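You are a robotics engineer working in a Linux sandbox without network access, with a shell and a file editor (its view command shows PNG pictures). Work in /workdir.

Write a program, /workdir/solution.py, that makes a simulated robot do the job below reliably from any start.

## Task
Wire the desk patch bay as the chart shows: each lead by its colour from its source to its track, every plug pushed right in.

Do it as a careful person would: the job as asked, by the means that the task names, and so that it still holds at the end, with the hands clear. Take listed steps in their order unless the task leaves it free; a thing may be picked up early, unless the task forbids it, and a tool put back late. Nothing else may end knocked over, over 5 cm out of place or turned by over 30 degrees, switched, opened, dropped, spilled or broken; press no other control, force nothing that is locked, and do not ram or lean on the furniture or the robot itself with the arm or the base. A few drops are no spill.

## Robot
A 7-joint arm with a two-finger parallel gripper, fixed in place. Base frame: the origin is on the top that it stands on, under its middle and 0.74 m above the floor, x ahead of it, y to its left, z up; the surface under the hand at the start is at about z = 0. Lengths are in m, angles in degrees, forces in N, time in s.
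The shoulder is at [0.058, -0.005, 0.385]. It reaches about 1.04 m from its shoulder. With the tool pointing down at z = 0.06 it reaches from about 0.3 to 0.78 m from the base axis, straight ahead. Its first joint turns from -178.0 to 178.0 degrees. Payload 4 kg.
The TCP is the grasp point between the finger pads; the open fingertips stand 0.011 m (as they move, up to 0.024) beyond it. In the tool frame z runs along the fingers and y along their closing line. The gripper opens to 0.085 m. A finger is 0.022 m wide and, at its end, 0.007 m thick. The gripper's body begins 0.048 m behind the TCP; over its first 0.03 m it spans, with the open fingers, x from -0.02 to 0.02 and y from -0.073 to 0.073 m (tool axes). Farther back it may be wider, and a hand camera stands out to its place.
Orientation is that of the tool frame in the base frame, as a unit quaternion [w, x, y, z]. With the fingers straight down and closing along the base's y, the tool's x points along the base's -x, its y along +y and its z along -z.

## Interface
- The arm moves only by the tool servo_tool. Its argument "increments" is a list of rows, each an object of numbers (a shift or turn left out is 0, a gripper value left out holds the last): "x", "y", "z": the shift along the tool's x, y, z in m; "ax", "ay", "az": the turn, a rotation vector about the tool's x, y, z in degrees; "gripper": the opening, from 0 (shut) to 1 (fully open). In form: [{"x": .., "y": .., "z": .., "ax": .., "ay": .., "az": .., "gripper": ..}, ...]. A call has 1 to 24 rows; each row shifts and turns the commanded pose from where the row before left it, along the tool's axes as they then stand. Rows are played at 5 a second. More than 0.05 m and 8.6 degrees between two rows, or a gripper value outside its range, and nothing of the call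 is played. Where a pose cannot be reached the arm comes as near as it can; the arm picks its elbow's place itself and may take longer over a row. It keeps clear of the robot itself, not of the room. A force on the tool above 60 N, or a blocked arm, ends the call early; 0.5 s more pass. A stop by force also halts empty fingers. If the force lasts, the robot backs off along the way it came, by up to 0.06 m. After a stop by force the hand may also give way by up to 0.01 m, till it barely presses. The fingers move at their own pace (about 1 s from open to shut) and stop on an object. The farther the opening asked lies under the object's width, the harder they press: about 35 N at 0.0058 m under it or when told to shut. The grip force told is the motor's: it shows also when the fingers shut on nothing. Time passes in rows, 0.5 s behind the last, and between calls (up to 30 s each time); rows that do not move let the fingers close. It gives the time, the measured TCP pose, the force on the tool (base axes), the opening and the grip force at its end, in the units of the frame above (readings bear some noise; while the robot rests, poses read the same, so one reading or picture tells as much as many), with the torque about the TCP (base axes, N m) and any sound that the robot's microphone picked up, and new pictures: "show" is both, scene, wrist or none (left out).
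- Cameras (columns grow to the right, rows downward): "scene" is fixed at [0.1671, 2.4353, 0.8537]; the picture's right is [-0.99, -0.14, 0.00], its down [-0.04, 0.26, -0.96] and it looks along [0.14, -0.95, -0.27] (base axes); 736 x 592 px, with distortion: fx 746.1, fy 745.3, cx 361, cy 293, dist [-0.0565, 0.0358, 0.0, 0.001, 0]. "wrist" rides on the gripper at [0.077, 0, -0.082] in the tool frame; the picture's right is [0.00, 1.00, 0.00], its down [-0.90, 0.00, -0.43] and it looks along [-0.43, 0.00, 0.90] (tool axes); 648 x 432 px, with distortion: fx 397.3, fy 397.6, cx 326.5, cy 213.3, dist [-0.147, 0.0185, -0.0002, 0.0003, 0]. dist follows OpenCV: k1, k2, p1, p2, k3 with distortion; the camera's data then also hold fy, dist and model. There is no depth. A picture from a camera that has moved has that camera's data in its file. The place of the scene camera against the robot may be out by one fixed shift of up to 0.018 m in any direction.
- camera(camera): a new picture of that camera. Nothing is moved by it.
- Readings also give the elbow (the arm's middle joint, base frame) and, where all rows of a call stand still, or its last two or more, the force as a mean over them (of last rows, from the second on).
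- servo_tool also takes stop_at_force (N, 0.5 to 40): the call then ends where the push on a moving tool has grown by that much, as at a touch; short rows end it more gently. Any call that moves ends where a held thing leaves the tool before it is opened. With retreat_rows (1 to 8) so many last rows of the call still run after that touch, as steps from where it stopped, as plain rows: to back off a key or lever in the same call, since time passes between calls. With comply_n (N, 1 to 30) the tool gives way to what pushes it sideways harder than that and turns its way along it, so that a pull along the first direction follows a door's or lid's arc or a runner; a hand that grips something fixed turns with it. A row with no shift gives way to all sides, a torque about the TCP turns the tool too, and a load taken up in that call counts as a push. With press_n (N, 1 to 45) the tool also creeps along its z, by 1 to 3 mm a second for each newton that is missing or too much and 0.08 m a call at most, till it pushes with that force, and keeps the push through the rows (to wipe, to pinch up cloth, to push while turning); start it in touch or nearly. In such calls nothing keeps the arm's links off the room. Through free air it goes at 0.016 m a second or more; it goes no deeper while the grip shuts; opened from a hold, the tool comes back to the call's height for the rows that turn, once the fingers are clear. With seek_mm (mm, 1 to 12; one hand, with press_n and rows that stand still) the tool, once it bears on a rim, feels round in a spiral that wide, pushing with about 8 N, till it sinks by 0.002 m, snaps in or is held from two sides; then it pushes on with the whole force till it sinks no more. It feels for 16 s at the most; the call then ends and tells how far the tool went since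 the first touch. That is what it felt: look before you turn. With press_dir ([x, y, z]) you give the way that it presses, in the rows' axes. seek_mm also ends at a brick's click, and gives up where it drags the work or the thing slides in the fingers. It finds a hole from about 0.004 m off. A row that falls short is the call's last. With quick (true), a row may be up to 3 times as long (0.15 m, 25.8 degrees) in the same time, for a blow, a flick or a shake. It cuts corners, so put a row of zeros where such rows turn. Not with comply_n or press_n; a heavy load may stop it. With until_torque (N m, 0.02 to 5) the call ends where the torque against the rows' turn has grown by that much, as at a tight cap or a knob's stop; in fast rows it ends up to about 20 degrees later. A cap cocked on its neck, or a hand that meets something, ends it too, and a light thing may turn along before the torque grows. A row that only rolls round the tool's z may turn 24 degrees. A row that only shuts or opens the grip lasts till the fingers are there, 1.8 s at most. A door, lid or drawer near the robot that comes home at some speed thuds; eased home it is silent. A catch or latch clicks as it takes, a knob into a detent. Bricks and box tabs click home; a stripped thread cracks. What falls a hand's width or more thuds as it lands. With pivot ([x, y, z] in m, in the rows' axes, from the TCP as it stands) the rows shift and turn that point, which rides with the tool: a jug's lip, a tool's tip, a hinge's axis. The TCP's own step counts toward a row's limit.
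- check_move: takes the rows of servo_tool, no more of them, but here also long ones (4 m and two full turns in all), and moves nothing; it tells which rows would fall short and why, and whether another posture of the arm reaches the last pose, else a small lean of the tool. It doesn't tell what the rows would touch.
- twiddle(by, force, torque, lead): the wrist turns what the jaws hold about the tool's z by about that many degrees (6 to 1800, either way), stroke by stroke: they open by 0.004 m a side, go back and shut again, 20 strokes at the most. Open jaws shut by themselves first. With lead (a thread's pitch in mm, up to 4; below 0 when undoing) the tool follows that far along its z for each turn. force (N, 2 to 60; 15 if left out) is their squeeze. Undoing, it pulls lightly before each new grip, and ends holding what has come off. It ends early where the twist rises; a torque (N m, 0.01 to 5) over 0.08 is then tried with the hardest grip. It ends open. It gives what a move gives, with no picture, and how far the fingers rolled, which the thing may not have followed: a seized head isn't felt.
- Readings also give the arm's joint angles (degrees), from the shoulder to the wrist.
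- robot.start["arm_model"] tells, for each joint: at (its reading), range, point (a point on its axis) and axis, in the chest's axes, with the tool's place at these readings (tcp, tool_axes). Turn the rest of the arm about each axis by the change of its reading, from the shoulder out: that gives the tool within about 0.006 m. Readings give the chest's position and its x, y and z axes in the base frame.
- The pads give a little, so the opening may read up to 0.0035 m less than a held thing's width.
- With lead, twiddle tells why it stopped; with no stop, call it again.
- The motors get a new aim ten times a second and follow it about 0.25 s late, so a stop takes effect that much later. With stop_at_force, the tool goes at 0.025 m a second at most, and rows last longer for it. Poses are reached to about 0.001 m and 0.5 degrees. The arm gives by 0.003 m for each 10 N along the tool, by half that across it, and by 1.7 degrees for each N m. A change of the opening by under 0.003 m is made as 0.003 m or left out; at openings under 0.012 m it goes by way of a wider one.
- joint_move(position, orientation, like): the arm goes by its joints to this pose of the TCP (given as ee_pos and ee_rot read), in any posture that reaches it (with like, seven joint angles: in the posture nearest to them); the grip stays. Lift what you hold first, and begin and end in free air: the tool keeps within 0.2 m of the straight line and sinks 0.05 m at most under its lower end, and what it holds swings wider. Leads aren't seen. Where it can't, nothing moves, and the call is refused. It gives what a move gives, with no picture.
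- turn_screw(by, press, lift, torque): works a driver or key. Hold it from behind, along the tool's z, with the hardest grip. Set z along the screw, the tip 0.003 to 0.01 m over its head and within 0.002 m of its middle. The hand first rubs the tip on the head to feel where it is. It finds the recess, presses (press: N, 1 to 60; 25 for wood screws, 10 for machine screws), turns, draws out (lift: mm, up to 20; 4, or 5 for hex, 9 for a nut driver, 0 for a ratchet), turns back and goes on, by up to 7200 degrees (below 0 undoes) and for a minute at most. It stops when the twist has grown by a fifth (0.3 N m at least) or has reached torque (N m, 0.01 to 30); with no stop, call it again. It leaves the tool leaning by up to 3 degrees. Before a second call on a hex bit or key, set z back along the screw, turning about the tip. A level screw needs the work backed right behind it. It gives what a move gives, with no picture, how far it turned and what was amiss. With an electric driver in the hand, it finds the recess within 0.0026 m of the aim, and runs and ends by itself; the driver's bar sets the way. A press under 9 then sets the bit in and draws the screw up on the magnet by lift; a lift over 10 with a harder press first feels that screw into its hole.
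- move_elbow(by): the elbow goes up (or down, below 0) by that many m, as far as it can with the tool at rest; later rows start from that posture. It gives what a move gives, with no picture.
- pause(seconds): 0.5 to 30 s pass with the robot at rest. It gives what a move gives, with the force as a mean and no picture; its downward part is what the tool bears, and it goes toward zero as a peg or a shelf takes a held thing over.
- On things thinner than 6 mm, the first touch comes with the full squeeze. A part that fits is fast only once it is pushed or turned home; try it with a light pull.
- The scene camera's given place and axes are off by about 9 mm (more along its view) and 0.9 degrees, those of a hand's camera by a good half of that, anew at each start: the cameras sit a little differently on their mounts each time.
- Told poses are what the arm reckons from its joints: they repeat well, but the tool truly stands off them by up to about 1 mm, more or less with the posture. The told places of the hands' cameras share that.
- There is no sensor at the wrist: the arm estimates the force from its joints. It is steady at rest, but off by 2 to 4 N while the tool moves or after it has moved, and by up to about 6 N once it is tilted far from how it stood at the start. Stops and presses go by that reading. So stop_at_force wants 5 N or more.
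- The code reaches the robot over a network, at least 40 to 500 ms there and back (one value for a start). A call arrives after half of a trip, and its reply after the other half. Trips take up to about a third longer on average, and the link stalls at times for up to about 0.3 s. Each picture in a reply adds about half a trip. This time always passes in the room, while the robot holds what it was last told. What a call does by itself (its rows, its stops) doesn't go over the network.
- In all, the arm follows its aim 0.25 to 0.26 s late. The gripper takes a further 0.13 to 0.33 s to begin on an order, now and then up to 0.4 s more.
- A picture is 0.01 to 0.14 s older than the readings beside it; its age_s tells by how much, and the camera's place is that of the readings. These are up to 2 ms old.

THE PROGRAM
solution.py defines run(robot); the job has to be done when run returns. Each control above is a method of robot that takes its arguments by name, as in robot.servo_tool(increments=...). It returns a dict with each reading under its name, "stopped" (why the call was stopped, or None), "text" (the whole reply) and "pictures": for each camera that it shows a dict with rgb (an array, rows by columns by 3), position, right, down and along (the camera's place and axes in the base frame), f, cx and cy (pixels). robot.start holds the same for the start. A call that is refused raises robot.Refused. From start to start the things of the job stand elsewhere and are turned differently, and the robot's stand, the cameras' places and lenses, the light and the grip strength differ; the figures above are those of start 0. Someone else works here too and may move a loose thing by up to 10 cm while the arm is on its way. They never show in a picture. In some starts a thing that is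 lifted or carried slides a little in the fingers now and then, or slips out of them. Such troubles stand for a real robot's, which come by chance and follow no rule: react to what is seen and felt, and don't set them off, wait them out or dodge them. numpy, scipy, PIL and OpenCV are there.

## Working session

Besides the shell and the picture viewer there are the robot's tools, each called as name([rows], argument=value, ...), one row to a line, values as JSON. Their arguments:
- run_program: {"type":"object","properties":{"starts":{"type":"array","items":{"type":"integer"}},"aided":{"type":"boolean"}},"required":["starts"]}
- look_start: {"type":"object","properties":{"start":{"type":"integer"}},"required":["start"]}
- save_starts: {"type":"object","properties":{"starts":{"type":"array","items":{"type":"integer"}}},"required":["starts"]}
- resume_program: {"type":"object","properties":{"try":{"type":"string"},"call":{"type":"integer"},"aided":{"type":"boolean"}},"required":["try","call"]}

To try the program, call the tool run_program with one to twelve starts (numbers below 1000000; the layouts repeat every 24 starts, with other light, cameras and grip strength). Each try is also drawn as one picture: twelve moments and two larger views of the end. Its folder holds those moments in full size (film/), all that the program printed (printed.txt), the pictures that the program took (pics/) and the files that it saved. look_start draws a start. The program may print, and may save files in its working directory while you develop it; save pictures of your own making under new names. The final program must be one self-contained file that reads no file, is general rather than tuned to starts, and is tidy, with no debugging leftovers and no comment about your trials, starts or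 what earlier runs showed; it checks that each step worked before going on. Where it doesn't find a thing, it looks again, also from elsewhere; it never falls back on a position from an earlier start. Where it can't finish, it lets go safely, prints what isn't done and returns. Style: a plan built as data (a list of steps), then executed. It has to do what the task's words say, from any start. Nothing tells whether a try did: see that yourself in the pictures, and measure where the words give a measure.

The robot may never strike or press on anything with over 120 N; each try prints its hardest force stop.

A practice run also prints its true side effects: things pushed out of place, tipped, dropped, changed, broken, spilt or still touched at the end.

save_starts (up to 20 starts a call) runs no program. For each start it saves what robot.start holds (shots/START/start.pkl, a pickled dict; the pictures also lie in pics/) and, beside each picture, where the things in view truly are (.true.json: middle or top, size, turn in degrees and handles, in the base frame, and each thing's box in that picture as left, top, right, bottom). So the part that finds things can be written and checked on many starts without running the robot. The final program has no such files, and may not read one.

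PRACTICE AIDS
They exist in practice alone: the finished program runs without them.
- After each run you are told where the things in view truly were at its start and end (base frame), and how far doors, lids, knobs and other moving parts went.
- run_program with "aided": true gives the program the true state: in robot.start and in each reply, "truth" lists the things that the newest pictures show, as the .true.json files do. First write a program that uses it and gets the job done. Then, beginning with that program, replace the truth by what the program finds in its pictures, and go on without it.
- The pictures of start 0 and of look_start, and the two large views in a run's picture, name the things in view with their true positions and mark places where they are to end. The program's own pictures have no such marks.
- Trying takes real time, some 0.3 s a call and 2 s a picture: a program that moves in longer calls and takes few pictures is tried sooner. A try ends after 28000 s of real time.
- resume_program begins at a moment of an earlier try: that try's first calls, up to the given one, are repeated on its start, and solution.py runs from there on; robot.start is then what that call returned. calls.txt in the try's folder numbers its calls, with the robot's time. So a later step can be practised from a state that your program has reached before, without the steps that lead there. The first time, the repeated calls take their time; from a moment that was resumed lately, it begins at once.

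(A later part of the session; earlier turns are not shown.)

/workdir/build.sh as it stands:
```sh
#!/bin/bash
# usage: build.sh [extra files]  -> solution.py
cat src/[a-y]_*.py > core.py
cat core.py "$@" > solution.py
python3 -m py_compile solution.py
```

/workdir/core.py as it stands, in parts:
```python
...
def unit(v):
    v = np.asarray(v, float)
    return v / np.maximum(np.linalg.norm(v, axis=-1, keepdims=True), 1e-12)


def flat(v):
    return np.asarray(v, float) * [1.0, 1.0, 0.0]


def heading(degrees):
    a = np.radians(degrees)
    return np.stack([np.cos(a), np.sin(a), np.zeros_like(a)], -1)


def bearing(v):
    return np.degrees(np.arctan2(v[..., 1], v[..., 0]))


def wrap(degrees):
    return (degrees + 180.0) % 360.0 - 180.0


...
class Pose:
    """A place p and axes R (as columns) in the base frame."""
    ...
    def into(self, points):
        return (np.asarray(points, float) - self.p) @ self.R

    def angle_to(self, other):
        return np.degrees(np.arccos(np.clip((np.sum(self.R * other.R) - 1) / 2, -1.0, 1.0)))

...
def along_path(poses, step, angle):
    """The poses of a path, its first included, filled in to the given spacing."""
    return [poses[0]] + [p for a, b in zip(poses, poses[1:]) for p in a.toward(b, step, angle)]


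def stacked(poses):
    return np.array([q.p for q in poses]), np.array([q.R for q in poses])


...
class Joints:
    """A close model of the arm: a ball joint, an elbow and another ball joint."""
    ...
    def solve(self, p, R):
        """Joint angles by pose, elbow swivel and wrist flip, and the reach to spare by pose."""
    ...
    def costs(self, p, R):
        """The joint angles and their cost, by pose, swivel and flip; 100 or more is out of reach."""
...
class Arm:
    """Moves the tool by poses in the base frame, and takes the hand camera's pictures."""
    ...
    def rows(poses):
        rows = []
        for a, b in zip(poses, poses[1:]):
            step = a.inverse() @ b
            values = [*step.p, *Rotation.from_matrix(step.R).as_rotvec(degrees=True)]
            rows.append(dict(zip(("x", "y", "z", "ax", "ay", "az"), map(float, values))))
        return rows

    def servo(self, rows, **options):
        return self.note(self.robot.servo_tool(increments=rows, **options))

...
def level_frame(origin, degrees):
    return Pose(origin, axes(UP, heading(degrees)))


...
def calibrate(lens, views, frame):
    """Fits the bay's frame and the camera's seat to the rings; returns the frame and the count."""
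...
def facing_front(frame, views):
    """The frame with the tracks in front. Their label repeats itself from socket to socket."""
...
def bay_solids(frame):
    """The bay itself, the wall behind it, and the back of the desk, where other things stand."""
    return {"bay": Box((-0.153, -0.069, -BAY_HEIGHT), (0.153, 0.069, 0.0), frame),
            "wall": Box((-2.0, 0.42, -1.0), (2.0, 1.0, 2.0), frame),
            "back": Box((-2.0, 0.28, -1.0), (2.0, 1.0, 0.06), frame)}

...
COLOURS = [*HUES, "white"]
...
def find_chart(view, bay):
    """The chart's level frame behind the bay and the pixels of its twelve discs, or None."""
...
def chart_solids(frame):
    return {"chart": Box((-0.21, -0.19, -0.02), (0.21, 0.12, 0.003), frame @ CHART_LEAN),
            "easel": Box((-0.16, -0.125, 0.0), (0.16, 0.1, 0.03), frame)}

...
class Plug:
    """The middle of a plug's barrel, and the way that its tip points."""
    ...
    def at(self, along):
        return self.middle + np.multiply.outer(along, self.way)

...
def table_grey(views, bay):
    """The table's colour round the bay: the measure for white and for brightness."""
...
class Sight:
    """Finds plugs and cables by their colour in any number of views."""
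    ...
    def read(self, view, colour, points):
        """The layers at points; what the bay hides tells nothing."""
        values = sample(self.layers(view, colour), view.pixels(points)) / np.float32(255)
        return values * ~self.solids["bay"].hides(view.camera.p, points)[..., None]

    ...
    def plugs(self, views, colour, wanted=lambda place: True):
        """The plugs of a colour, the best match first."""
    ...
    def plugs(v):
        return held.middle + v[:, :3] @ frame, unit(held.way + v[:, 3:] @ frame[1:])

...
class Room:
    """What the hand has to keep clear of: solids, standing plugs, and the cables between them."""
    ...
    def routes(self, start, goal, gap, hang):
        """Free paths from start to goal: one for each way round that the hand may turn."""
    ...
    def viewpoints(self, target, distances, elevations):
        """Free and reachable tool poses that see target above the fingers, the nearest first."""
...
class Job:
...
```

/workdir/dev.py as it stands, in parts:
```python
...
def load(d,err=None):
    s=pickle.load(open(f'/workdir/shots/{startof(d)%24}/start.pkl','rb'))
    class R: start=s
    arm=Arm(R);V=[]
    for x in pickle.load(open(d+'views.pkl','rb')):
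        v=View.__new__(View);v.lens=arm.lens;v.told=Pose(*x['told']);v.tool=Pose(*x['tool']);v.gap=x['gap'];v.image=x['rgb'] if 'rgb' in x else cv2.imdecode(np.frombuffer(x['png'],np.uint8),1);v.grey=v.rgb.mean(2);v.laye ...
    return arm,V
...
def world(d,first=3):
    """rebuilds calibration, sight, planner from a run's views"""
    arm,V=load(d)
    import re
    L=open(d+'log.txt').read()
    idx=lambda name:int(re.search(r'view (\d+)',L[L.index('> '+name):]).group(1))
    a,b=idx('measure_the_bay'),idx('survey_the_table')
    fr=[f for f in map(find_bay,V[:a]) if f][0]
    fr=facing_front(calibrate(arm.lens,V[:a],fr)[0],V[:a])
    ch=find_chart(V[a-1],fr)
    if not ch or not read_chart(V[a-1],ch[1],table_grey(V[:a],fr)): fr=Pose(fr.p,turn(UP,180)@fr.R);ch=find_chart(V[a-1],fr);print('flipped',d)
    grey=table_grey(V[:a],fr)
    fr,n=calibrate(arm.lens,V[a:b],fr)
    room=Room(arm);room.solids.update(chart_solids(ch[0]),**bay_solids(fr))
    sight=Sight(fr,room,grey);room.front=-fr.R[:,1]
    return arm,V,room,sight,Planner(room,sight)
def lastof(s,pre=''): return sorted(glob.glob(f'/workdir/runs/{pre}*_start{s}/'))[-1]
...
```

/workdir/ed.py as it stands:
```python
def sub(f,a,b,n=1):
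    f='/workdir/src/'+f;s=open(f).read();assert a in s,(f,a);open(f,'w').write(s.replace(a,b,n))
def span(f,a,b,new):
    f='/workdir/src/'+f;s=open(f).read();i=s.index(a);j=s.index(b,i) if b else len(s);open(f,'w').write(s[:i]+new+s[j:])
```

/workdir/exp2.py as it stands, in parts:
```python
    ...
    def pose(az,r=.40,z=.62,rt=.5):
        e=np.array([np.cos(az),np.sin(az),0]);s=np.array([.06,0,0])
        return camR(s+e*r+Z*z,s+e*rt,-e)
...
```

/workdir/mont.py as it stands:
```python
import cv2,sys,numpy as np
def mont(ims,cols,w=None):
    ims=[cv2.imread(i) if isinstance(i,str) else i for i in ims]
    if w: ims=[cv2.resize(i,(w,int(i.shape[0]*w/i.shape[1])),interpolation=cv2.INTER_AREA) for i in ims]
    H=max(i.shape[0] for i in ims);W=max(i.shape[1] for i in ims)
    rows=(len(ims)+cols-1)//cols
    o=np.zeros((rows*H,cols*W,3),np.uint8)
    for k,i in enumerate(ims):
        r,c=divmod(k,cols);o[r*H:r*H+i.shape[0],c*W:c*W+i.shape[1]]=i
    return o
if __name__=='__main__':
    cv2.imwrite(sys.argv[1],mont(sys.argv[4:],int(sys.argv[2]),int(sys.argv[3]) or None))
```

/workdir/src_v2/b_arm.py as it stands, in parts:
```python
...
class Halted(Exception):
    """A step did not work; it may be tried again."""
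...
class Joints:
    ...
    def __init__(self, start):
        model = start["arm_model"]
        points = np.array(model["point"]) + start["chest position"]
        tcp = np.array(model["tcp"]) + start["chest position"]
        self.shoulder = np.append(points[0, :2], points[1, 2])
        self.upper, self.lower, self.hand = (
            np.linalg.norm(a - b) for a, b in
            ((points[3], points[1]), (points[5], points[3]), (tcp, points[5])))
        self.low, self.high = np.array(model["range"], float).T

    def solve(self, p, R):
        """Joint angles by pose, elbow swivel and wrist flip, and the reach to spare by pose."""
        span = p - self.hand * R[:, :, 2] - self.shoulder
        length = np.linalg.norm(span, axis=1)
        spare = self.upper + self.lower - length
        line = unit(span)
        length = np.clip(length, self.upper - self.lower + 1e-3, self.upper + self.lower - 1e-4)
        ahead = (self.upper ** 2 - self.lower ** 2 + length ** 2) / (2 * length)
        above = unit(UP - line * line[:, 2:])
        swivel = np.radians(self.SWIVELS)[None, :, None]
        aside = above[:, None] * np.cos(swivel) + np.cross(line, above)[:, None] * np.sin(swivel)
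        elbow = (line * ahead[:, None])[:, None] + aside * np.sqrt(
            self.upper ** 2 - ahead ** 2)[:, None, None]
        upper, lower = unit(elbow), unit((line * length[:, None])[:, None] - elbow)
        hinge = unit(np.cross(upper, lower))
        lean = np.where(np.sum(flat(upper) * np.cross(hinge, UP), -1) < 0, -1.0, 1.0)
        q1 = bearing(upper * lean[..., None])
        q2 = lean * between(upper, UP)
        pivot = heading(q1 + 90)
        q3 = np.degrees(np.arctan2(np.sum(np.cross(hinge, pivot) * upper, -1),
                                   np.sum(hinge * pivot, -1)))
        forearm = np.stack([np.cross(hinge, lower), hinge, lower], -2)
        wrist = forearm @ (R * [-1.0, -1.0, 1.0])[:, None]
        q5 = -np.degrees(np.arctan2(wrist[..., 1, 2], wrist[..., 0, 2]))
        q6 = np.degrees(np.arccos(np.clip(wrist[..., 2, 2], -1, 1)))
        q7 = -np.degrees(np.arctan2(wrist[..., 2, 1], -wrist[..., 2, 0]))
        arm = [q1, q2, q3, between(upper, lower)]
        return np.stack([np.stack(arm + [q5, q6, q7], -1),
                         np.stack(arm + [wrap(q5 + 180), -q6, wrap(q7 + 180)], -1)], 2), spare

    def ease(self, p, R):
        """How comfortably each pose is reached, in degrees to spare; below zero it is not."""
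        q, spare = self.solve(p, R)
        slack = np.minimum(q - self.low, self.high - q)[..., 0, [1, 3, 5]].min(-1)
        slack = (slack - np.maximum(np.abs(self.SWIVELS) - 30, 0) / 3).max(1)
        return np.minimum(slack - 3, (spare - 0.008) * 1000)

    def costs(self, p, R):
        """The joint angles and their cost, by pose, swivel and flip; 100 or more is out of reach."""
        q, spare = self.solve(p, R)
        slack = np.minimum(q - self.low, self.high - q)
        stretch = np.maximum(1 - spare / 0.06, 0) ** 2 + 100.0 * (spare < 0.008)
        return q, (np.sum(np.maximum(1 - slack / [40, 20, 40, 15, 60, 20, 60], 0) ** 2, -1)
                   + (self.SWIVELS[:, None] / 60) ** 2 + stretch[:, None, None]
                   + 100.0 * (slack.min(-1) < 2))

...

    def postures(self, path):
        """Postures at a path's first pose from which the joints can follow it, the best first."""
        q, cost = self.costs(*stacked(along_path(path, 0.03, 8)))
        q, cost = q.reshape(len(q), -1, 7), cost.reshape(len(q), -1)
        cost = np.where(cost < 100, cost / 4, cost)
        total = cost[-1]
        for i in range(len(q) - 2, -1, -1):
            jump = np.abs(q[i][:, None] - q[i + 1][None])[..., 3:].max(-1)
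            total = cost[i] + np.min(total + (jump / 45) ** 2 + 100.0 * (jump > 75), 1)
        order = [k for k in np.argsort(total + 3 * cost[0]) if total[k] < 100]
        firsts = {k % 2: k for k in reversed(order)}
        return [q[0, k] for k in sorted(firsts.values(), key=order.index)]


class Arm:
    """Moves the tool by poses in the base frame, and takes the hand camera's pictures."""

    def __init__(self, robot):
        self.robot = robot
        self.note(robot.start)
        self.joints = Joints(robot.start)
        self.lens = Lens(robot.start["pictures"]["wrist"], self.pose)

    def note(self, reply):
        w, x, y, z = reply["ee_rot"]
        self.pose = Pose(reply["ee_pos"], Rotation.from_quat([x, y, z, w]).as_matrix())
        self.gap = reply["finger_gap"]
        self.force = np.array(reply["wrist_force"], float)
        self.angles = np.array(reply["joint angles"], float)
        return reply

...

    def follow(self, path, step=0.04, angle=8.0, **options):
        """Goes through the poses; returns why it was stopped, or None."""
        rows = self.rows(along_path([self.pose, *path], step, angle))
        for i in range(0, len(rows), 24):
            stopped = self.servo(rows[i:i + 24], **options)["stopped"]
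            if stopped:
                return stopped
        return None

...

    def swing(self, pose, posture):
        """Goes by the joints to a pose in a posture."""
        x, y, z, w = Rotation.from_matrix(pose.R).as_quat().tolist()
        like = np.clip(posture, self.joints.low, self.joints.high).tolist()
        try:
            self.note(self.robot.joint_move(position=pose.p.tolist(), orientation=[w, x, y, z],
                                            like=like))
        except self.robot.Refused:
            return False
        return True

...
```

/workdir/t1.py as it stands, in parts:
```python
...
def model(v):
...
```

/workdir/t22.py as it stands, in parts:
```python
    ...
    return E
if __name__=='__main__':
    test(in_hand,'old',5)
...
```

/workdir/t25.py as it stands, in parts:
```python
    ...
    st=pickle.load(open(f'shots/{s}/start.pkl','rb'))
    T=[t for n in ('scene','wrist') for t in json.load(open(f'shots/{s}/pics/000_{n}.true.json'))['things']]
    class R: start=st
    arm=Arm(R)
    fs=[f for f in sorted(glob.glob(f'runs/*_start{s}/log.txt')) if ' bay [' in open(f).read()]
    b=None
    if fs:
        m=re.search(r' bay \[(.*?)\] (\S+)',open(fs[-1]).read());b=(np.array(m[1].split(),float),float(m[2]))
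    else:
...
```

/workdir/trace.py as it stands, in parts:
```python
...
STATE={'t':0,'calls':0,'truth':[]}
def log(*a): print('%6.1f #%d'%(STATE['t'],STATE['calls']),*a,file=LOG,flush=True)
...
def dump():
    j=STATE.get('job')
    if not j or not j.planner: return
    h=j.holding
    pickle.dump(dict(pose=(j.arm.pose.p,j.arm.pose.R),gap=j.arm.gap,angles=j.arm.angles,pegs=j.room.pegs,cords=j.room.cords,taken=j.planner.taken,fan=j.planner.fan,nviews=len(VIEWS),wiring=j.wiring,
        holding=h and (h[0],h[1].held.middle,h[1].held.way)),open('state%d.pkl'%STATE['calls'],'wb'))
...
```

View /workdir/runs/027_start21/film.png

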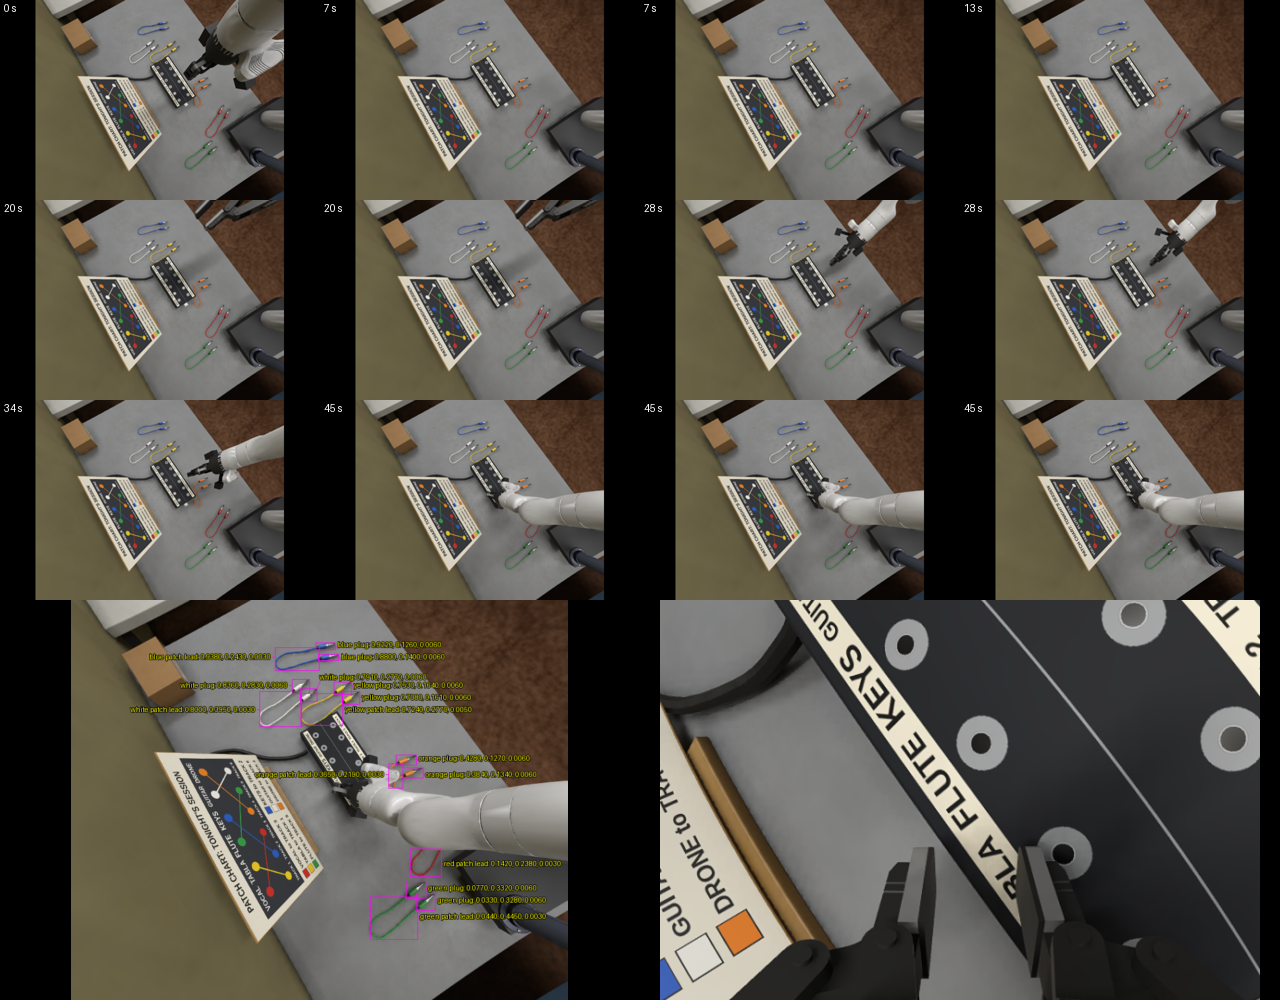

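```bash
cd /workdir && tail -4 runs/027_start21/calls.txt | cut -c1-400; cat > t26.py <<'E'
from dev import *
d=lastof(21,'027');arm,V=load(d)
import json
print([ (v.tool.p,v.tool.R[:,2].round(2)) for v in V[-2:]])
fr=[f for f in map(find_bay,V[:2]) if f][0];fr=facing_front(calibrate(arm.lens,V[:3],fr)[0],V[:3]);print(fr.p,bearing(fr.R[:,0]))
room=Room(arm);room.solids.update(chart_solids(find_chart(V[3],fr)[0]),**bay_solids(fr))
arm.pose=V[3].tool;poses=room.viewpoints(fr.p,(0.26,),(50,65,85));views=V[4:]
apart=[min([pose.angle_to(view.tool) for view in views]+[70]) for pose in poses]
goal=poses[int(np.argmax(np.array(apart)-0.15*np.arange(len(poses))))]
print(goal.p,goal.R[:,2])
for r in room.routes(V[-1].tool,goal,0.028,0):
    P=along_path([V[-1].tool,*r],.045,8);q,c=arm.joints.costs(*stacked(P))
    print(len(P))
    for p,qq,cc in list(zip(P,q,c))[::3]: print(p.p,p.R[:,2].round(2),qq[6,0].round())
E
python3 t26.py
```

```text
22 33.9 s servo_tool
23 34.6 s servo_tool
24 34.8 s check_move
25 45.0 s servo_tool
[(array([0.528 , 0.1937, 0.1651]), array([-0.05,  0.68, -0.73])), (array([0.4729, 0.2443, 0.1924]), array([ 0.29,  0.41, -0.87]))]
[0.5196 0.3102 0.045 ] -0.08981538010285826
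[0.4253 0.3716 0.1694] [ 0.5608 -0.3848 -0.7331]
34
[0.4729 0.2443 0.1924] [ 0.29  0.41 -0.87] [  20.   31.   -0.  125.  -93.   17. -121.]
[0.468  0.2497 0.1792] [ 0.25  0.36 -0.9 ] [  23.   32.    0.  123.  -78.   14. -123.]
[0.4606 0.2579 0.1593] [ 0.23  0.26 -0.94] [  28.   34.   -0.  120.  -46.   10. -136.]
[0.4553 0.2654 0.1465] [ 0.2   0.17 -0.96] [  33.   36.   -0.  116.   -8.   13. -154.]
[0.4508 0.2728 0.1363] [ 0.21  0.07 -0.98] [  37.   38.    0.  113.   13.   17. -158.]
[0.4479 0.2802 0.1316] [ 0.22 -0.01 -0.98] [  42.   40.   -0.  110.   24.   22. -152.]
[0.4453 0.2892 0.1289] [ 0.25 -0.09 -0.96] [  46.   42.   -0.  107.   31.   28. -142.]
[0.4428 0.3015 0.1305] [ 0.29 -0.18 -0.94] [  51.   44.   -0.  103.   36.   35. -128.]
[0.4398 0.3169 0.1366] [ 0.35 -0.26 -0.9 ] [  56.   46.   -0.   99.   40.   43. -112.]
[0.4364 0.334  0.145 ] [ 0.43 -0.32 -0.85] [ 61.  48.  -0.  96.  44.  49. -95.]
[0.4298 0.3565 0.1596] [ 0.5  -0.37 -0.78] [ 66.  51.  -0.  92.  46.  57. -77.]
[0.4253 0.3716 0.1694] [ 0.56 -0.38 -0.73] [ 69.  52.  -0.  90.  49.  61. -65.]
24
[0.4729 0.2443 0.1924] [ 0.29  0.41 -0.87] [  20.   31.   -0.  125.  -93.   17. -121.]
[0.4657 0.2522 0.173 ] [ 0.26  0.33 -0.91] [  25.   33.    0.  122.  -74.   11. -156.]
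[0.4566 0.2632 0.1496] [ 0.22  0.19 -0.96] [ 32.  36.   0. 118. -16.  10. 121.]
[0.4501 0.2744 0.1349] [ 0.22  0.05 -0.97] [ 39.  39.  -0. 113.  19.  17.  62.]
[0.4456 0.2881 0.129 ] [ 0.26 -0.08 -0.96] [ 46.  42.  -0. 108.  32.  27.  26.]
[0.4419 0.3062 0.1319] [ 0.32 -0.2  -0.92] [ 53.  45.   0. 103.  39.  37.  -4.]
[0.4371 0.3301 0.1432] [ 0.42 -0.3  -0.86] [ 60.  48.  -0.  98.  44.  47. -32.]
[0.4287 0.3607 0.1622] [ 0.53 -0.36 -0.77] [ 67.  51.  -0.  92.  48.  57. -58.]
```

```bash
cd /workdir && cat > e6.py <<'E'

_follow=Arm.follow
def follow(s,path,step=0.04,angle=8.0,**o):
    if STATE['calls']!=24: return _follow(s,path,step,angle,**o)
    P=along_path([s.pose,*path],step,angle);rows=s.rows(P);log('rows',len(rows),s.angles,STATE['reply']['text'][:200])
    for i in range(0,len(rows),2):
        r=s.servo(rows[i:i+2]);q=P[min(i+2,len(rows))];log('row',i+2,q.p,s.pose.p,round(q.angle_to(s.pose),1),s.angles)
        if r['stopped'] or np.linalg.norm(q.p-s.pose.p)>.03: log(r['text'][:400]);break
    raise ValueError
Arm.follow=follow
def _run(robot):
    job=Job(robot)
    for step in (job.find_the_bay, job.read_the_chart, job.measure_the_bay): step()
E
./build.sh trace.py e6.py
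```

```text
(no output)
```

run_program(starts=[21], aided=true)

```text
start 21: the program ran to its end; ended at 47 s after 36 calls; force stops 0; side effects: none; picture: runs/028_start21/film.png
truly, at the start (base frame, m): red patch lead middle [0.142, 0.238, 0.003]; red plug middle [0.167, 0.123, 0.006], turned 24.0 degrees; red plug middle [0.209, 0.141, 0.006], turned 23.0 degrees; yellow patch lead middle [0.724, 0.277, 0.005]; yellow plug middle [0.708, 0.161, 0.006], turned 4.0 degrees; yellow plug middle [0.753, 0.164, 0.006], turned 4.0 degrees; green patch lead middle [0.044, 0.445, 0.003]; green plug middle [0.033, 0.328, 0.006], turned 6.0 degrees; green plug middle [0.077, 0.332, 0.006], turned 6.0 degrees; blue patch lead middle [0.938, 0.243, 0.003]; blue plug middle [0.88, 0.14, 0.006], turned -19.0 degrees; blue plug middle [0.922, 0.126, 0.006], turned -19.0 degrees; white patch lead middle [0.8, 0.395, 0.003]; white plug middle [0.791, 0.277, 0.006], turned 7.0 degrees; white plug middle [0.836, 0.283, 0.006], turned 7.0 degrees; orange patch lead middle [0.365, 0.219, 0.003]
truly, at the end (base frame, m): red patch lead middle [0.142, 0.238, 0.003]; red plug middle [0.167, 0.123, 0.006], turned 24.0 degrees; red plug middle [0.209, 0.141, 0.006], turned 23.0 degrees; yellow patch lead middle [0.724, 0.277, 0.005]; yellow plug middle [0.708, 0.161, 0.006], turned 4.0 degrees; yellow plug middle [0.753, 0.164, 0.006], turned 4.0 degrees; green patch lead middle [0.044, 0.445, 0.003]; green plug middle [0.033, 0.328, 0.006], turned 6.0 degrees; green plug middle [0.077, 0.332, 0.006], turned 6.0 degrees; blue patch lead middle [0.938, 0.243, 0.003]; blue plug middle [0.88, 0.14, 0.006], turned -19.0 degrees; blue plug middle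 [0.922, 0.126, 0.006], turned -19.0 degrees; white patch lead middle [0.8, 0.395, 0.003]; white plug middle [0.791, 0.277, 0.006], turned 7.0 degrees; white plug middle [0.836, 0.283, 0.006], turned 7.0 degrees; orange patch lead middle [0.365, 0.219, 0.003]
```

```bash
cd /workdir && grep -A40 ' rows ' runs/028_start21/log.txt | cut -c1-260 | head -30
```

```text
  34.8 #24 rows 33 [ -2.6  35.1 -30.6 124.2 -18.1  -0.9 168.5] every row is in reach
  35.9 #25 row 2 [0.4714 0.2469 0.1853] [0.4717 0.247  0.1852] 0.3 [  1.5  34.9 -26.9 123.2 -14.6   0.9 171.1]
  36.8 #26 row 4 [0.4665 0.2524 0.1721] [0.4658 0.2524 0.1717] 0.2 [  8.9  35.2 -21.2 120.9   5.7   4.6 162.7]
  37.8 #27 row 6 [0.4615 0.2579 0.159 ] [0.4616 0.2582 0.1587] 0.1 [ 16.9  35.8 -15.2 119.4  13.    6.7 167. ]
  38.8 #28 row 8 [0.4579 0.2629 0.1504] [0.4574 0.2634 0.1502] 0.2 [ 18.6  37.4 -17.5 116.9  34.9  12.3 158.3]
  39.8 #29 row 10 [0.4543 0.268  0.1419] [0.4544 0.2677 0.1415] 0.1 [ 19.8  39.5 -20.8 114.6  46.8  18.8 159.9]
  40.8 #30 row 12 [0.4515 0.273  0.1361] [0.451  0.2727 0.1359] 0.4 [ 18.9  42.  -26.5 112.6  55.5  25.9 164.2]
  41.8 #31 row 14 [0.4496 0.278  0.1329] [0.4495 0.2779 0.1327] 0.2 [ 18.3  44.9 -32.3 110.   60.2  34.3 171.3]
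  42.7 #32 row 16 [0.4476 0.283  0.1298] [0.4472 0.2838 0.1294] 0.3 [ 14.8  50.6 -43.9 108.3  70.1  46.5 174.9]
  44.2 #33 row 18 [0.4458 0.2896 0.1288] [0.4462 0.2864 0.1278] 6.1 [  4.7  70.4 -73.6 106.7  87.5  77.4 175.6]
  45.0 #34 row 20 [0.4441 0.2978 0.1298] [0.4461 0.2865 0.1286] 21.5 [  3.7  76.8 -81.2 106.8  92.1  86.6 175.4]
  45.8 #35 row 22 [0.4424 0.306  0.1309] [0.446  0.2865 0.1286] 37.4 [  3.7  76.8 -81.2 106.8  92.1  86.6 175.4]
  46.6 #36 row 24 [0.4401 0.3173 0.1365] [0.4461 0.2865 0.1286] 53.2 [  3.7  76.8 -81.2 106.8  92.1  86.6 175.4]
  46.6 #36 time_s: 46.6
ee_pos: [0.4461, 0.2865, 0.1286]
ee_rot: [-0.049, 0.789, -0.6, 0.122]
wrist_force: [0.5, -0.5, -0.5]
ft_torque: [0.18, -0.11, -0.01]
finger_gap: 0.0283
grip_force: 0.0
joint angles: [3.7, 76.8, -81.2, 106.8, 92.1, 86.6, 175.4]
elbow: [0.4681, 0.0161, 0.4872]
out of reach, approached as far as the arm can: row 1 (row 1: joint 7 at its end (1 is at the shoulder); short by 0.006 m and 8.
  46.6 #36 ile "solution.py", line 1046, in travel
    arm.move(route, step=0.025 if hang else 0.045)
    ~~~~~~~~^^^^^^^^^^^^^^^^^^^^^^^^^^^^^^^^^^^^^^
  File "solution.py", line 368, in move
    stopped = self.follow(path, **options)
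  File "solution.py", line 1932, in follow
    raise ValueError
```

```bash
cd /workdir && cat > lay.py <<'E'
# builds layouts.pkl: per start the bay, chart solids, plugs (own detection) from recorded runs
from dev import *
import dev,re,json
def world2(d):
    arm,V=load(d);L=open(d+'log.txt').read()
    idx=lambda name:int(re.search(r'view (\d+)',L[L.index('> '+name):]).group(1))
    m=re.search(r' bay \[(.*?)\] (\S+)',L);fr=level_frame(np.array(m[1].split(),float),float(m[2]))
    a=idx('measure_the_bay');b=int(re.search(r'view (\d+)',L[m.end():]).group(1))
    fr,n=calibrate(arm.lens,V[a:b],fr);ch=find_chart(V[a-1],fr) or (Pose(flat(fr.out((0,.32,0))),fr.R),)
    room=Room(arm);room.solids.update(chart_solids(ch[0]),**bay_solids(fr))
    return arm,V,room,Sight(fr,room,table_grey(V[:a],fr)),ch[0],b
if __name__=='__main__':
  out={}
  for s in range(24):
    ds=[d for d in sorted(glob.glob(f'runs/*_start{s}/')) if os.path.exists(d+'views.pkl') and ' bay [' in open(d+'log.txt').read() and d[5:8] in('019','023','026','027')]
    if not ds: continue
    d=ds[-1];arm,V,room,sight,ch,b=world2(d)
    T=[t for n in ('scene','wrist') for t in json.load(open(f'shots/{s}/pics/000_{n}.true.json'))['things']]
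    P={}
    for c in COLOURS:
        tr=list({tuple(t['centre']):t for t in T if t['name']==c+' plug'}.values())
        ps=[Plug(np.array(t['centre'])-.012*heading(np.float64(t['yaw']-90)),heading(np.float64(t['yaw']-90))) for t in tr]
        ps=[p if p.way@sight.bay.R[:,1]<0 else Plug(p.at(.024),-p.way) for p in ps]
        if len(ps)<2: ps=sight.plugs(V[b:b+3],c)
        P[c]=[(p.middle,p.way) for p in ps]
    out[s]=dict(d=d,bay=(sight.bay.p,sight.bay.R),chart=(ch.p,ch.R),plugs=P,b=b);del V
  pickle.dump(out,open('layouts.pkl','wb'))
E
time python3 lay.py; cat > t27.py <<'E'
from dev import *
L=pickle.load(open('layouts.pkl','rb'));ims=[]
C=dict(red=(0,0,255),orange=(0,140,255),yellow=(0,220,220),green=(0,160,0),blue=(255,80,0),white=(150,150,150))
for s,l in L.items():
    bay=Pose(*l['bay']);sh=bay.into([.058,-.005,0]);m=np.sign(sh[0])
    im=np.full((190,300,3),255,np.uint8)
    px=lambda p:tuple(np.int32([150+bay.into(p)[0]*m*230,70-bay.into(p)[1]*230]).tolist())
    poly=lambda P,c:cv2.polylines(im,[np.array([px(p) for p in P])],True,c,1)
    poly(bay.out([(-.153,-.069,0),(.153,-.069,0),(.153,.069,0),(-.153,.069,0)]),0);poly([(-.15,-.22,0),(.12,-.22,0),(.12,.22,0),(-.15,.22,0)],0)
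    poly(Pose(*l['chart']).out([(-.21,-.1,0),(.21,-.1,0),(.21,.07,0),(-.21,.07,0)]),(128,0,128));cv2.circle(im,px([.058,-.005,0]),3,0,-1)
    for c,ps in l['plugs'].items():
        for mid,w in ps: cv2.line(im,px(mid+w*.048),px(mid-w*.02),C[c],3);cv2.line(im,px(mid),px(mid-w*.16),C[c],1)
    cv2.putText(im,'%d %+d (%.2f,%.2f)'%(s,m,sh[0]*m,sh[1]),(3,185),0,.45,0,1);ims.append(cv2.copyMakeBorder(im,1,1,1,1,0))
cv2.imwrite('v/a.png',mont(ims,5))
E
python3 t27.py
```

```text
real	0m46.433s
user	0m45.211s
sys	0m0.866s
```

View /workdir/v/a.png

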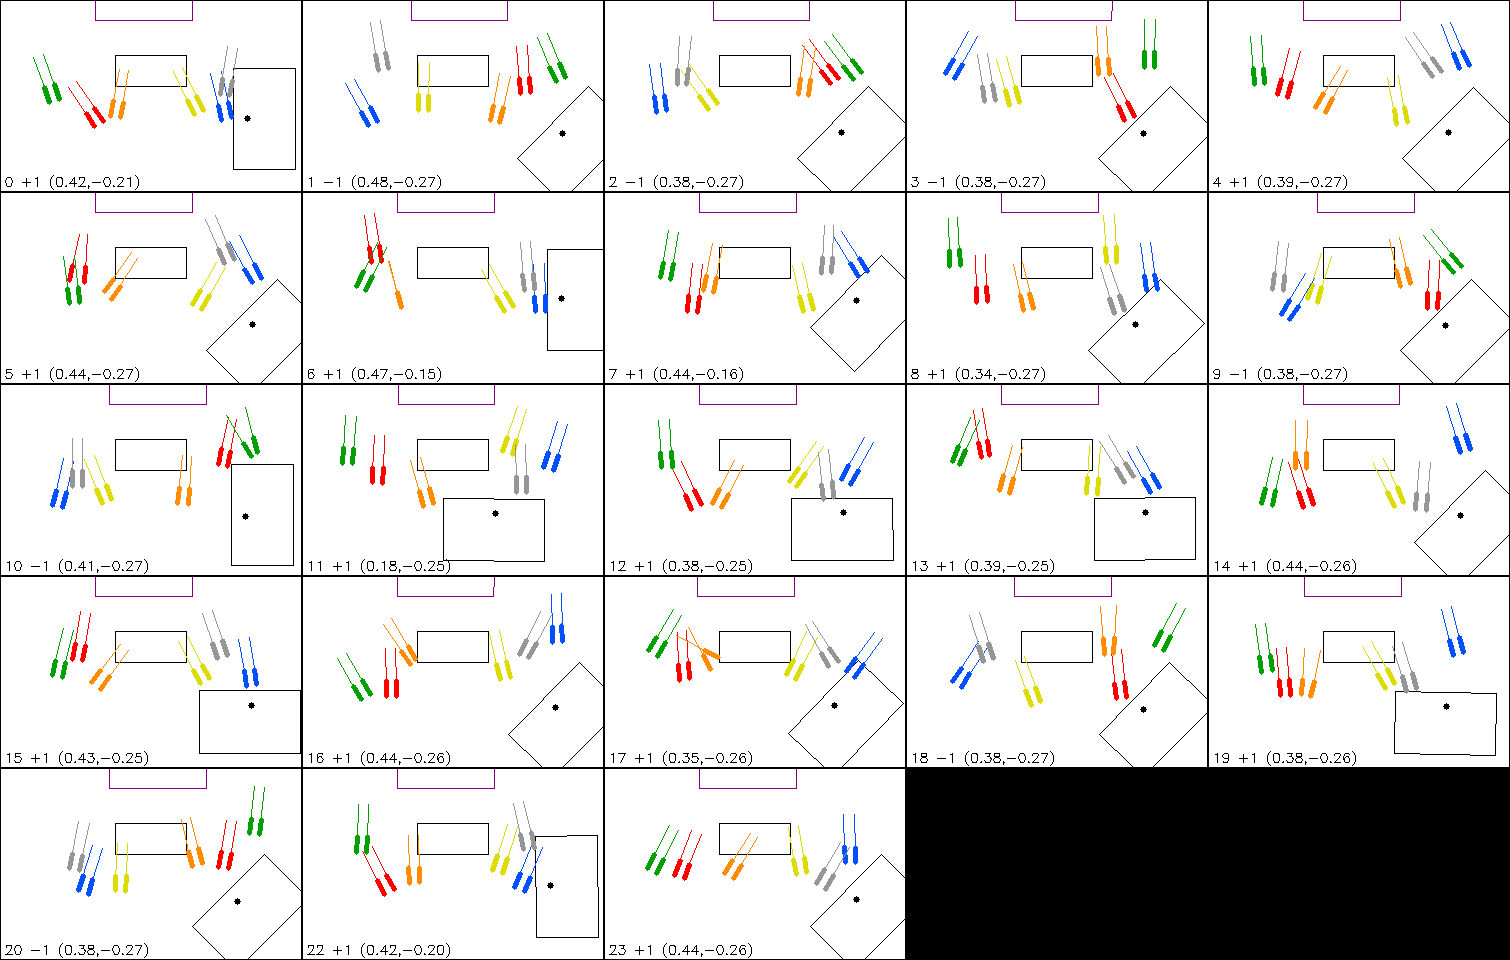

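```bash
cd /workdir && cat > p1.py <<'E'
from ed import *
sub('b_arm.py','''        self.low, self.high = np.array(model["range"], float).T
''','''        self.low, self.high = np.array(model["range"], float).T
        self.at, self.axes, self.points = np.array(model["at"], float), unit(model["axis"]), points
        self.tool = Pose(tcp, np.transpose(model["tool_axes"]))

    def slack(self, q):
        return np.minimum(q - self.low, self.high - q)

    def chain(self, q):
        """The tool's pose at these joint angles, and how each joint moves it."""
        spins = Rotation.from_rotvec(self.axes * (q - self.at)[:, None], degrees=True).as_matrix()
        links = list(itertools.accumulate(
            (Pose(point - spin @ point, spin) for point, spin in zip(self.points, spins)), Pose.__matmul__))
        tool = links[-1] @ self.tool
        p, R = stacked(links)
        axes, points = np.einsum("nij,knj->kni", R, [self.axes, self.points])
        return tool, np.hstack([np.cross(axes, tool.p - points - p) / self.hand, axes]).T

    def track(self, q, path):
        """The joint angles after following a path with the least motion; None if a joint runs out."""
        for pose in along_path(path, 0.02, 5):
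            for _ in range(2):
                tool, effect = self.chain(q)
                miss = np.append((pose.p - tool.p) / self.hand, Rotation.from_matrix(pose.R @ tool.R.T).as_rotvec())
                inverse = effect.T @ np.linalg.inv(effect @ effect.T + 1e-3 * np.eye(6))
                drift = -np.sign(q - (self.low + self.high) / 2) * np.maximum(30 - self.slack(q), 0) / 10
                drift[2] -= q[2] / 50
                q = q + np.degrees(inverse @ miss) + drift - inverse @ effect @ drift
            if np.linalg.norm(miss) > 0.05 or self.slack(q).min() < 3 or abs(q[2]) > 75 > 50 < abs(q[1]):
                return None
        return q
''')
E
python3 p1.py; ./build.sh trace.py; cat >> t26.py <<'E'
print(pickle.load(open('shots/21/start.pkl','rb'))['arm_model'])
J=arm.joints;q=np.array([-2.6,35.1,-30.6,124.2,-18.1,-0.9,168.5]);t=J.chain(q)[0];print(t.p,t.angle_to(V[-1].tool))
for r in room.routes(V[-1].tool,goal,0.028,0):
    P=along_path([V[-1].tool,*r],.045,8);print();qq=q
    for i in range(0,len(P)-2,2):
        qq=J.track(qq,P[i:i+3]);print(i+2,None if qq is None else qq.round())
        if qq is None: break
    t=time.time();J.track(q,P);print(time.time()-t)
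E
python3 t26.py | tail -32 | cut -c1-900
```

```text
[0.4729 0.2443 0.1924] [ 0.29  0.41 -0.87] [  20.   31.   -0.  125.  -93.   17. -121.]
[0.4657 0.2522 0.173 ] [ 0.26  0.33 -0.91] [  25.   33.    0.  122.  -74.   11. -156.]
[0.4566 0.2632 0.1496] [ 0.22  0.19 -0.96] [ 32.  36.   0. 118. -16.  10. 121.]
[0.4501 0.2744 0.1349] [ 0.22  0.05 -0.97] [ 39.  39.  -0. 113.  19.  17.  62.]
[0.4456 0.2881 0.129 ] [ 0.26 -0.08 -0.96] [ 46.  42.  -0. 108.  32.  27.  26.]
[0.4419 0.3062 0.1319] [ 0.32 -0.2  -0.92] [ 53.  45.   0. 103.  39.  37.  -4.]
[0.4371 0.3301 0.1432] [ 0.42 -0.3  -0.86] [ 60.  48.  -0.  98.  44.  47. -32.]
[0.4287 0.3607 0.1622] [ 0.53 -0.36 -0.77] [ 67.  51.  -0.  92.  48.  57. -58.]
{'at': [29.76, 27.11, -12.55, 79.92, 5.93, 73.61, 137.33], 'range': [[-175.0, 175.0], [-126.0, 126.0], [-175.0, 175.0], [2.0, 145.0], [-175.0, 175.0], [-117.0, 117.0], [-175.0, 175.0]], 'point': [[0.06, 0.0, -0.1283], [0.0627, -0.0047, 0.0], [0.1491, 0.0374, 0.1873], [0.2281, 0.0898, 0.3752], [0.371, 0.23, 0.317], [0.4457, 0.299, 0.2871], [0.4456, 0.2991, 0.1197]], 'axis': [[0.0, 0.0, 1.0], [-0.4964, 0.8681, 0.0], [-0.3956, -0.2262, -0.8901], [-0.6525, 0.7513, 0.099], [-0.7056, -0.65, 0.2822], [-0.6775, 0.7355, -0.0001], [0.0, 0.0001, 1.0]], 'slides': [False, False, False, False, False, False, False], 'tcp': [0.4456, 0.2991, -0.0224], 'tool_axes': [[-1.0, 0.0003, 0.0], [0.0003, 1.0, -0.0001], [0.0, -0.0001, -1.0]]}
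[0.4744 0.2435 0.192 ] 0.3982374335177619

2 [  1.  35. -27. 123.  -7.   2. 163.]
4 [  8.  35. -22. 121.   8.   5. 161.]
6 [ 15.  36. -17. 119.  21.   8. 159.]
8 [ 18.  37. -18. 117.  34.  13. 160.]
10 [ 20.  39. -21. 114.  45.  19. 161.]
12 [ 20.  42. -26. 112.  54.  26. 166.]
14 None
0.014954566955566406

2 [  5.  34. -24. 123. -15.   1. 156.]
4 [ 18.  35. -12. 120. -20.   6. 144.]
6 [ 34.  36.   3. 118. -26.  11. 131.]
8 [ 48.  38.  17. 115. -29.  16. 116.]
10 [ 60.  42.  28. 112. -30.  22. 100.]
12 [ 71.  47.  38. 109. -30.  26.  83.]
14 [ 79.  51.  46. 106. -30.  31.  65.]
16 [ 86.  57.  53. 102. -29.  37.  47.]
18 [ 93.  62.  58.  99. -28.  41.  29.]
20 [ 98.  66.  63.  96. -26.  45.  11.]
22 [103.  71.  68.  91. -24.  50.  -7.]
0.019185543060302734
```

```bash
cd /workdir && python3 - <<'E'
from dev import *
for s in (1,7,10):
    d=lastof(s,'023');st=pickle.load(open(f'shots/{s}/start.pkl','rb'));J=Joints(st);out=[]
    for f in sorted(glob.glob(d+'state*.pkl'),key=lambda f:int(f.split('state')[1][:-4])):
        S=pickle.load(open(f,'rb'));q,_=J.solve(S['pose'][0][None],S['pose'][1][None]);k=np.abs(wrap(q[0]-S['angles']))[...,:4].sum(-1)[:,0].argmin()
        out.append('%d/%d/%d'%(J.SWIVELS[k],S['angles'][2],S['angles'][6]))
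    print(s,' '.join(out))
E
grep -B4 -A2 'blocked' runs/023_start2/log.txt | cut -c1-250 | head -20; grep -n -E '^49[0-3] ' runs/023_start2/calls.txt
```

```text
1 50/-113/111 60/-88/-65 60/-87/-91 60/-81/-59 60/-88/-61 50/-115/109 -20/21/140 40/-60/166 60/-81/174 40/-39/46 40/-35/44 60/-87/-60 50/-73/154 -20/33/11 -30/37/16 -30/37/16
7 -60/113/99 60/136/8 -60/113/100 -60/123/43 30/-45/121 40/149/-175 -20/-126/175 30/-55/117 -10/11/50 -40/46/-111 -40/47/-111 -20/16/-19 10/-15/122 -10/7/61 30/-35/-72 -20/19/-150 60/-53/87 0/-4/-175 50/-73/1 10/-14/-20 20/-27/-14 30/-30/45 30/-31/-18
10 60/-79/-49 60/-94/74 50/-73/-69 60/-89/135 60/-79/151 60/-85/141 50/-64/175 60/-75/157 60/-80/-49 60/-81/174 60/-77/-47 60/-70/-62 50/-78/-81 60/-77/-49 0/-1/103
 838.4 #487 check: would fall short: row 8, 9, 10, 11, 12, 13, 14, 15 (row 8: joint 6, 7 at its end (1 is at the shoulder); short
 838.4 #487 travel failed Pose([0.432 0.054 0.388] z[ 0.65  0.27 -0.71])
 838.4 #488 check: would fall short: row 7 (row 7: the arm would meet the robot's body; short by 0.09 m and 0.0 degrees; another 
 838.4 #489 check: would fall short: row 8, 9, 10, 11, 12 (row 8: joint 6, 7 at its end (1 is at the shoulder); short by 0.059 m 
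 859.2 #493 STOP the arm was blocked (hand on something outside); the commanded pose is [0.5543, 0.3212, 0.587] [1.6, 2.6, -1.4]
 859.2 #493 joint_move [37.6, 24.7, 10.0, 45.6, -5.4, 87.8, -36.1]
 859.2 #494 check: would fall short: row 7 (row 7: the arm would meet the robot's body; short by 0.093 m and 0.0 degrees; another
490:490 852.8 s servo_tool
491:491 853.8 s servo_tool
492:492 859.2 s joint_move
493:493 859.4 s check_move
```

```bash
cd /workdir && cat > p2.py <<'E'
from ed import *
span('b_arm.py','    def chain(self, q):','    def solve(self','''    def chain(self, q):
        """At these joint angles: the tool's pose, the elbow's height, and how each joint moves them."""
        spins = Rotation.from_rotvec(self.axes * (q - self.at)[:, None], degrees=True).as_matrix()
        links = [Pose(point - spin @ point, spin) for point, spin in zip(self.points, spins)]
        links = list(itertools.accumulate(links, Pose.__matmul__))
        tool, (p, R) = links[-1] @ self.tool, stacked(links)
        ways, points = np.einsum("nij,knj->kni", R, [self.axes, self.points])
        points += p
        effect = np.hstack([np.cross(ways, tool.p - points) / self.hand, ways]).T
        lift = np.cross(ways, points[3] - points)[:, 2] * (np.arange(7) < 3)
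        return tool, points[3, 2], effect, lift

    def step(self, q, pose, urge=0.0):
        """Joint angles nearer to a pose, clear of their ends, and by urge with a higher elbow."""
        tool, _, effect, lift = self.chain(q)
        spin = Rotation.from_matrix(pose.R @ tool.R.T).as_rotvec()
        miss = np.append((pose.p - tool.p) / self.hand, spin)
        inverse = effect.T @ np.linalg.inv(effect @ effect.T + 1e-3 * np.eye(6))
        ends = np.sign((self.low + self.high) / 2 - q) * np.maximum(30 - self.slack(q), 0)
        drift = ends * (0.1 + urge / 2) + lift * urge * 120
        return q + np.degrees(inverse @ miss) + drift - inverse @ effect @ drift, np.linalg.norm(miss)

    def relaxed(self, q):
        """The posture with the elbow raised if it has sunk to one side, and by how much."""
        pose, height, *_ = self.chain(q)
        better = q
        for _ in range(15):
            better = self.step(better, pose, 1.0)[0]
        gain = self.chain(better)[1] - height
        return (better, gain) if gain > 0.015 else (q, 0.0)

    def leg(self, q, poses):
        """How many steps of a path may be made before the posture is seen to again."""
        motion = np.cumsum([a.angle_to(b) + 150 * np.linalg.norm(a.p - b.p)
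                            for a, b in zip(poses, poses[1:])])
        return int(np.clip(np.sum(motion < min(self.slack(q)[[4, 6]].min() + 20, 110)), 3, 24))

    def can_track(self, q, path):
        """Whether the joints, moving as little as they can, follow a path from a posture."""
        poses = along_path(path, 0.03, 7)
        while len(poses) > 1:
            q = self.relaxed(q)[0]
            count = self.leg(q, poses)
            for pose in poses[1:count + 1]:
                q, miss = self.step(self.step(q, pose)[0], pose)
                if miss > 0.05 or self.slack(q).min() < 3:
                    return False
            poses = poses[count:]
        return True

''')
sub('b_arm.py','''        slack = np.minimum(q - self.low, self.high - q)[..., 0, [1, 3, 5]].min(-1)''','''        slack = self.slack(q)[..., 0, [1, 3, 5]].min(-1)''')
sub('b_arm.py','''        slack = np.minimum(q - self.low, self.high - q)
        stretch''','''        slack = self.slack(q)
        stretch''')
sub('b_arm.py','''                   + 100.0 * (slack.min(-1) < 2))''','''                   + np.maximum(1 - np.abs(q[..., 5]) / 20, 0) ** 2 + 100.0 * (slack.min(-1) < 3))''')
span('b_arm.py','    def postures(self, path):','class Arm:','''    def postures(self, path):
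        """Yields postures at a path's first pose from which the joints can follow it."""
        q, cost = self.costs(*stacked(path[:1]))
        q, cost, kinds = q.reshape(-1, 7), (cost + [0.0, 1.0]).ravel(), set()
        for k in np.argsort(cost)[:np.sum(cost < 100)]:
            kind = (q[k, 5] > 0, q[k, 6] > 0)
            if kind not in kinds:
                kinds.add(kind)
                if self.can_track(q[k], path):
                    yield q[k]

    def manage(self, path):
        return next(self.postures(path), None) is not None


''')
span('b_arm.py','    def follow(self, path','    def swing(','''    def follow(self, path, step=0.04, angle=8.0):
        """Goes through the poses with the elbow kept up; False if the arm falls short of them."""
        poses = along_path([self.pose, *path], step, angle)
        far = len(poses) > 8
        while len(poses) > 1:
            rise = self.joints.relaxed(self.angles)[1] if far else 0.0
            if rise:
                self.note(self.robot.move_elbow(by=float(rise)))
            count = self.joints.leg(self.angles, poses)
            leg, poses = poses[:count + 1], poses[count:]
            stopped = self.servo(self.rows(leg))["stopped"]
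            if stopped:
                raise Halted(f"a move was stopped: {stopped}")
            if np.linalg.norm(self.pose.p - leg[-1].p) > 0.015 or self.pose.angle_to(leg[-1]) > 5:
                return False
        return True

    def move(self, path, **options):
        if not self.follow(path, **options):
            raise Halted("the arm fell short of its way")

    def shift(self, by, step=0.01, **options):
        """Shifts the commanded pose, which under load is not the measured one."""
        return self.servo(self.rows(along_path([self.pose, self.pose + by], step, 8))[:24], **options)

    def can_follow(self, path):
        if not self.joints.can_track(self.angles, [self.pose, *path]):
            return False
        poses = along_path([self.pose, *path], 0.5, 90)
        while len(poses) > 25:
            detours = [a.angle_to(b) + 200 * np.linalg.norm(a.p - b.p) for a, b in zip(poses, poses[2:])]
            del poses[1 + int(np.argmin(detours))]
        return "robot's body" not in self.robot.check_move(increments=self.rows(poses))["text"]

''')
E
python3 p2.py; grep -h 'check:' runs/023_start*/log.txt | sed 's/.*(row [0-9]*: //; s/[;(].*//' | sed 's/joint [0-9, ]*/joint N /' | sort | uniq -c | sort -rn | head; grep -h 'check:' runs/023_start*/log.txt | grep -v 'would fall' | head -3
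```

```text
    290 joint N at its end 
    173 the arm would meet the robot's body
      5 the arm would meet the robot's b
      5 joint N at i
      3 joint N a
      2 joint N at its en
      2 joint N at its e
      2 joint N at its 
      1 the arm would meet the robot's 
      1 the arm would meet the robot
```

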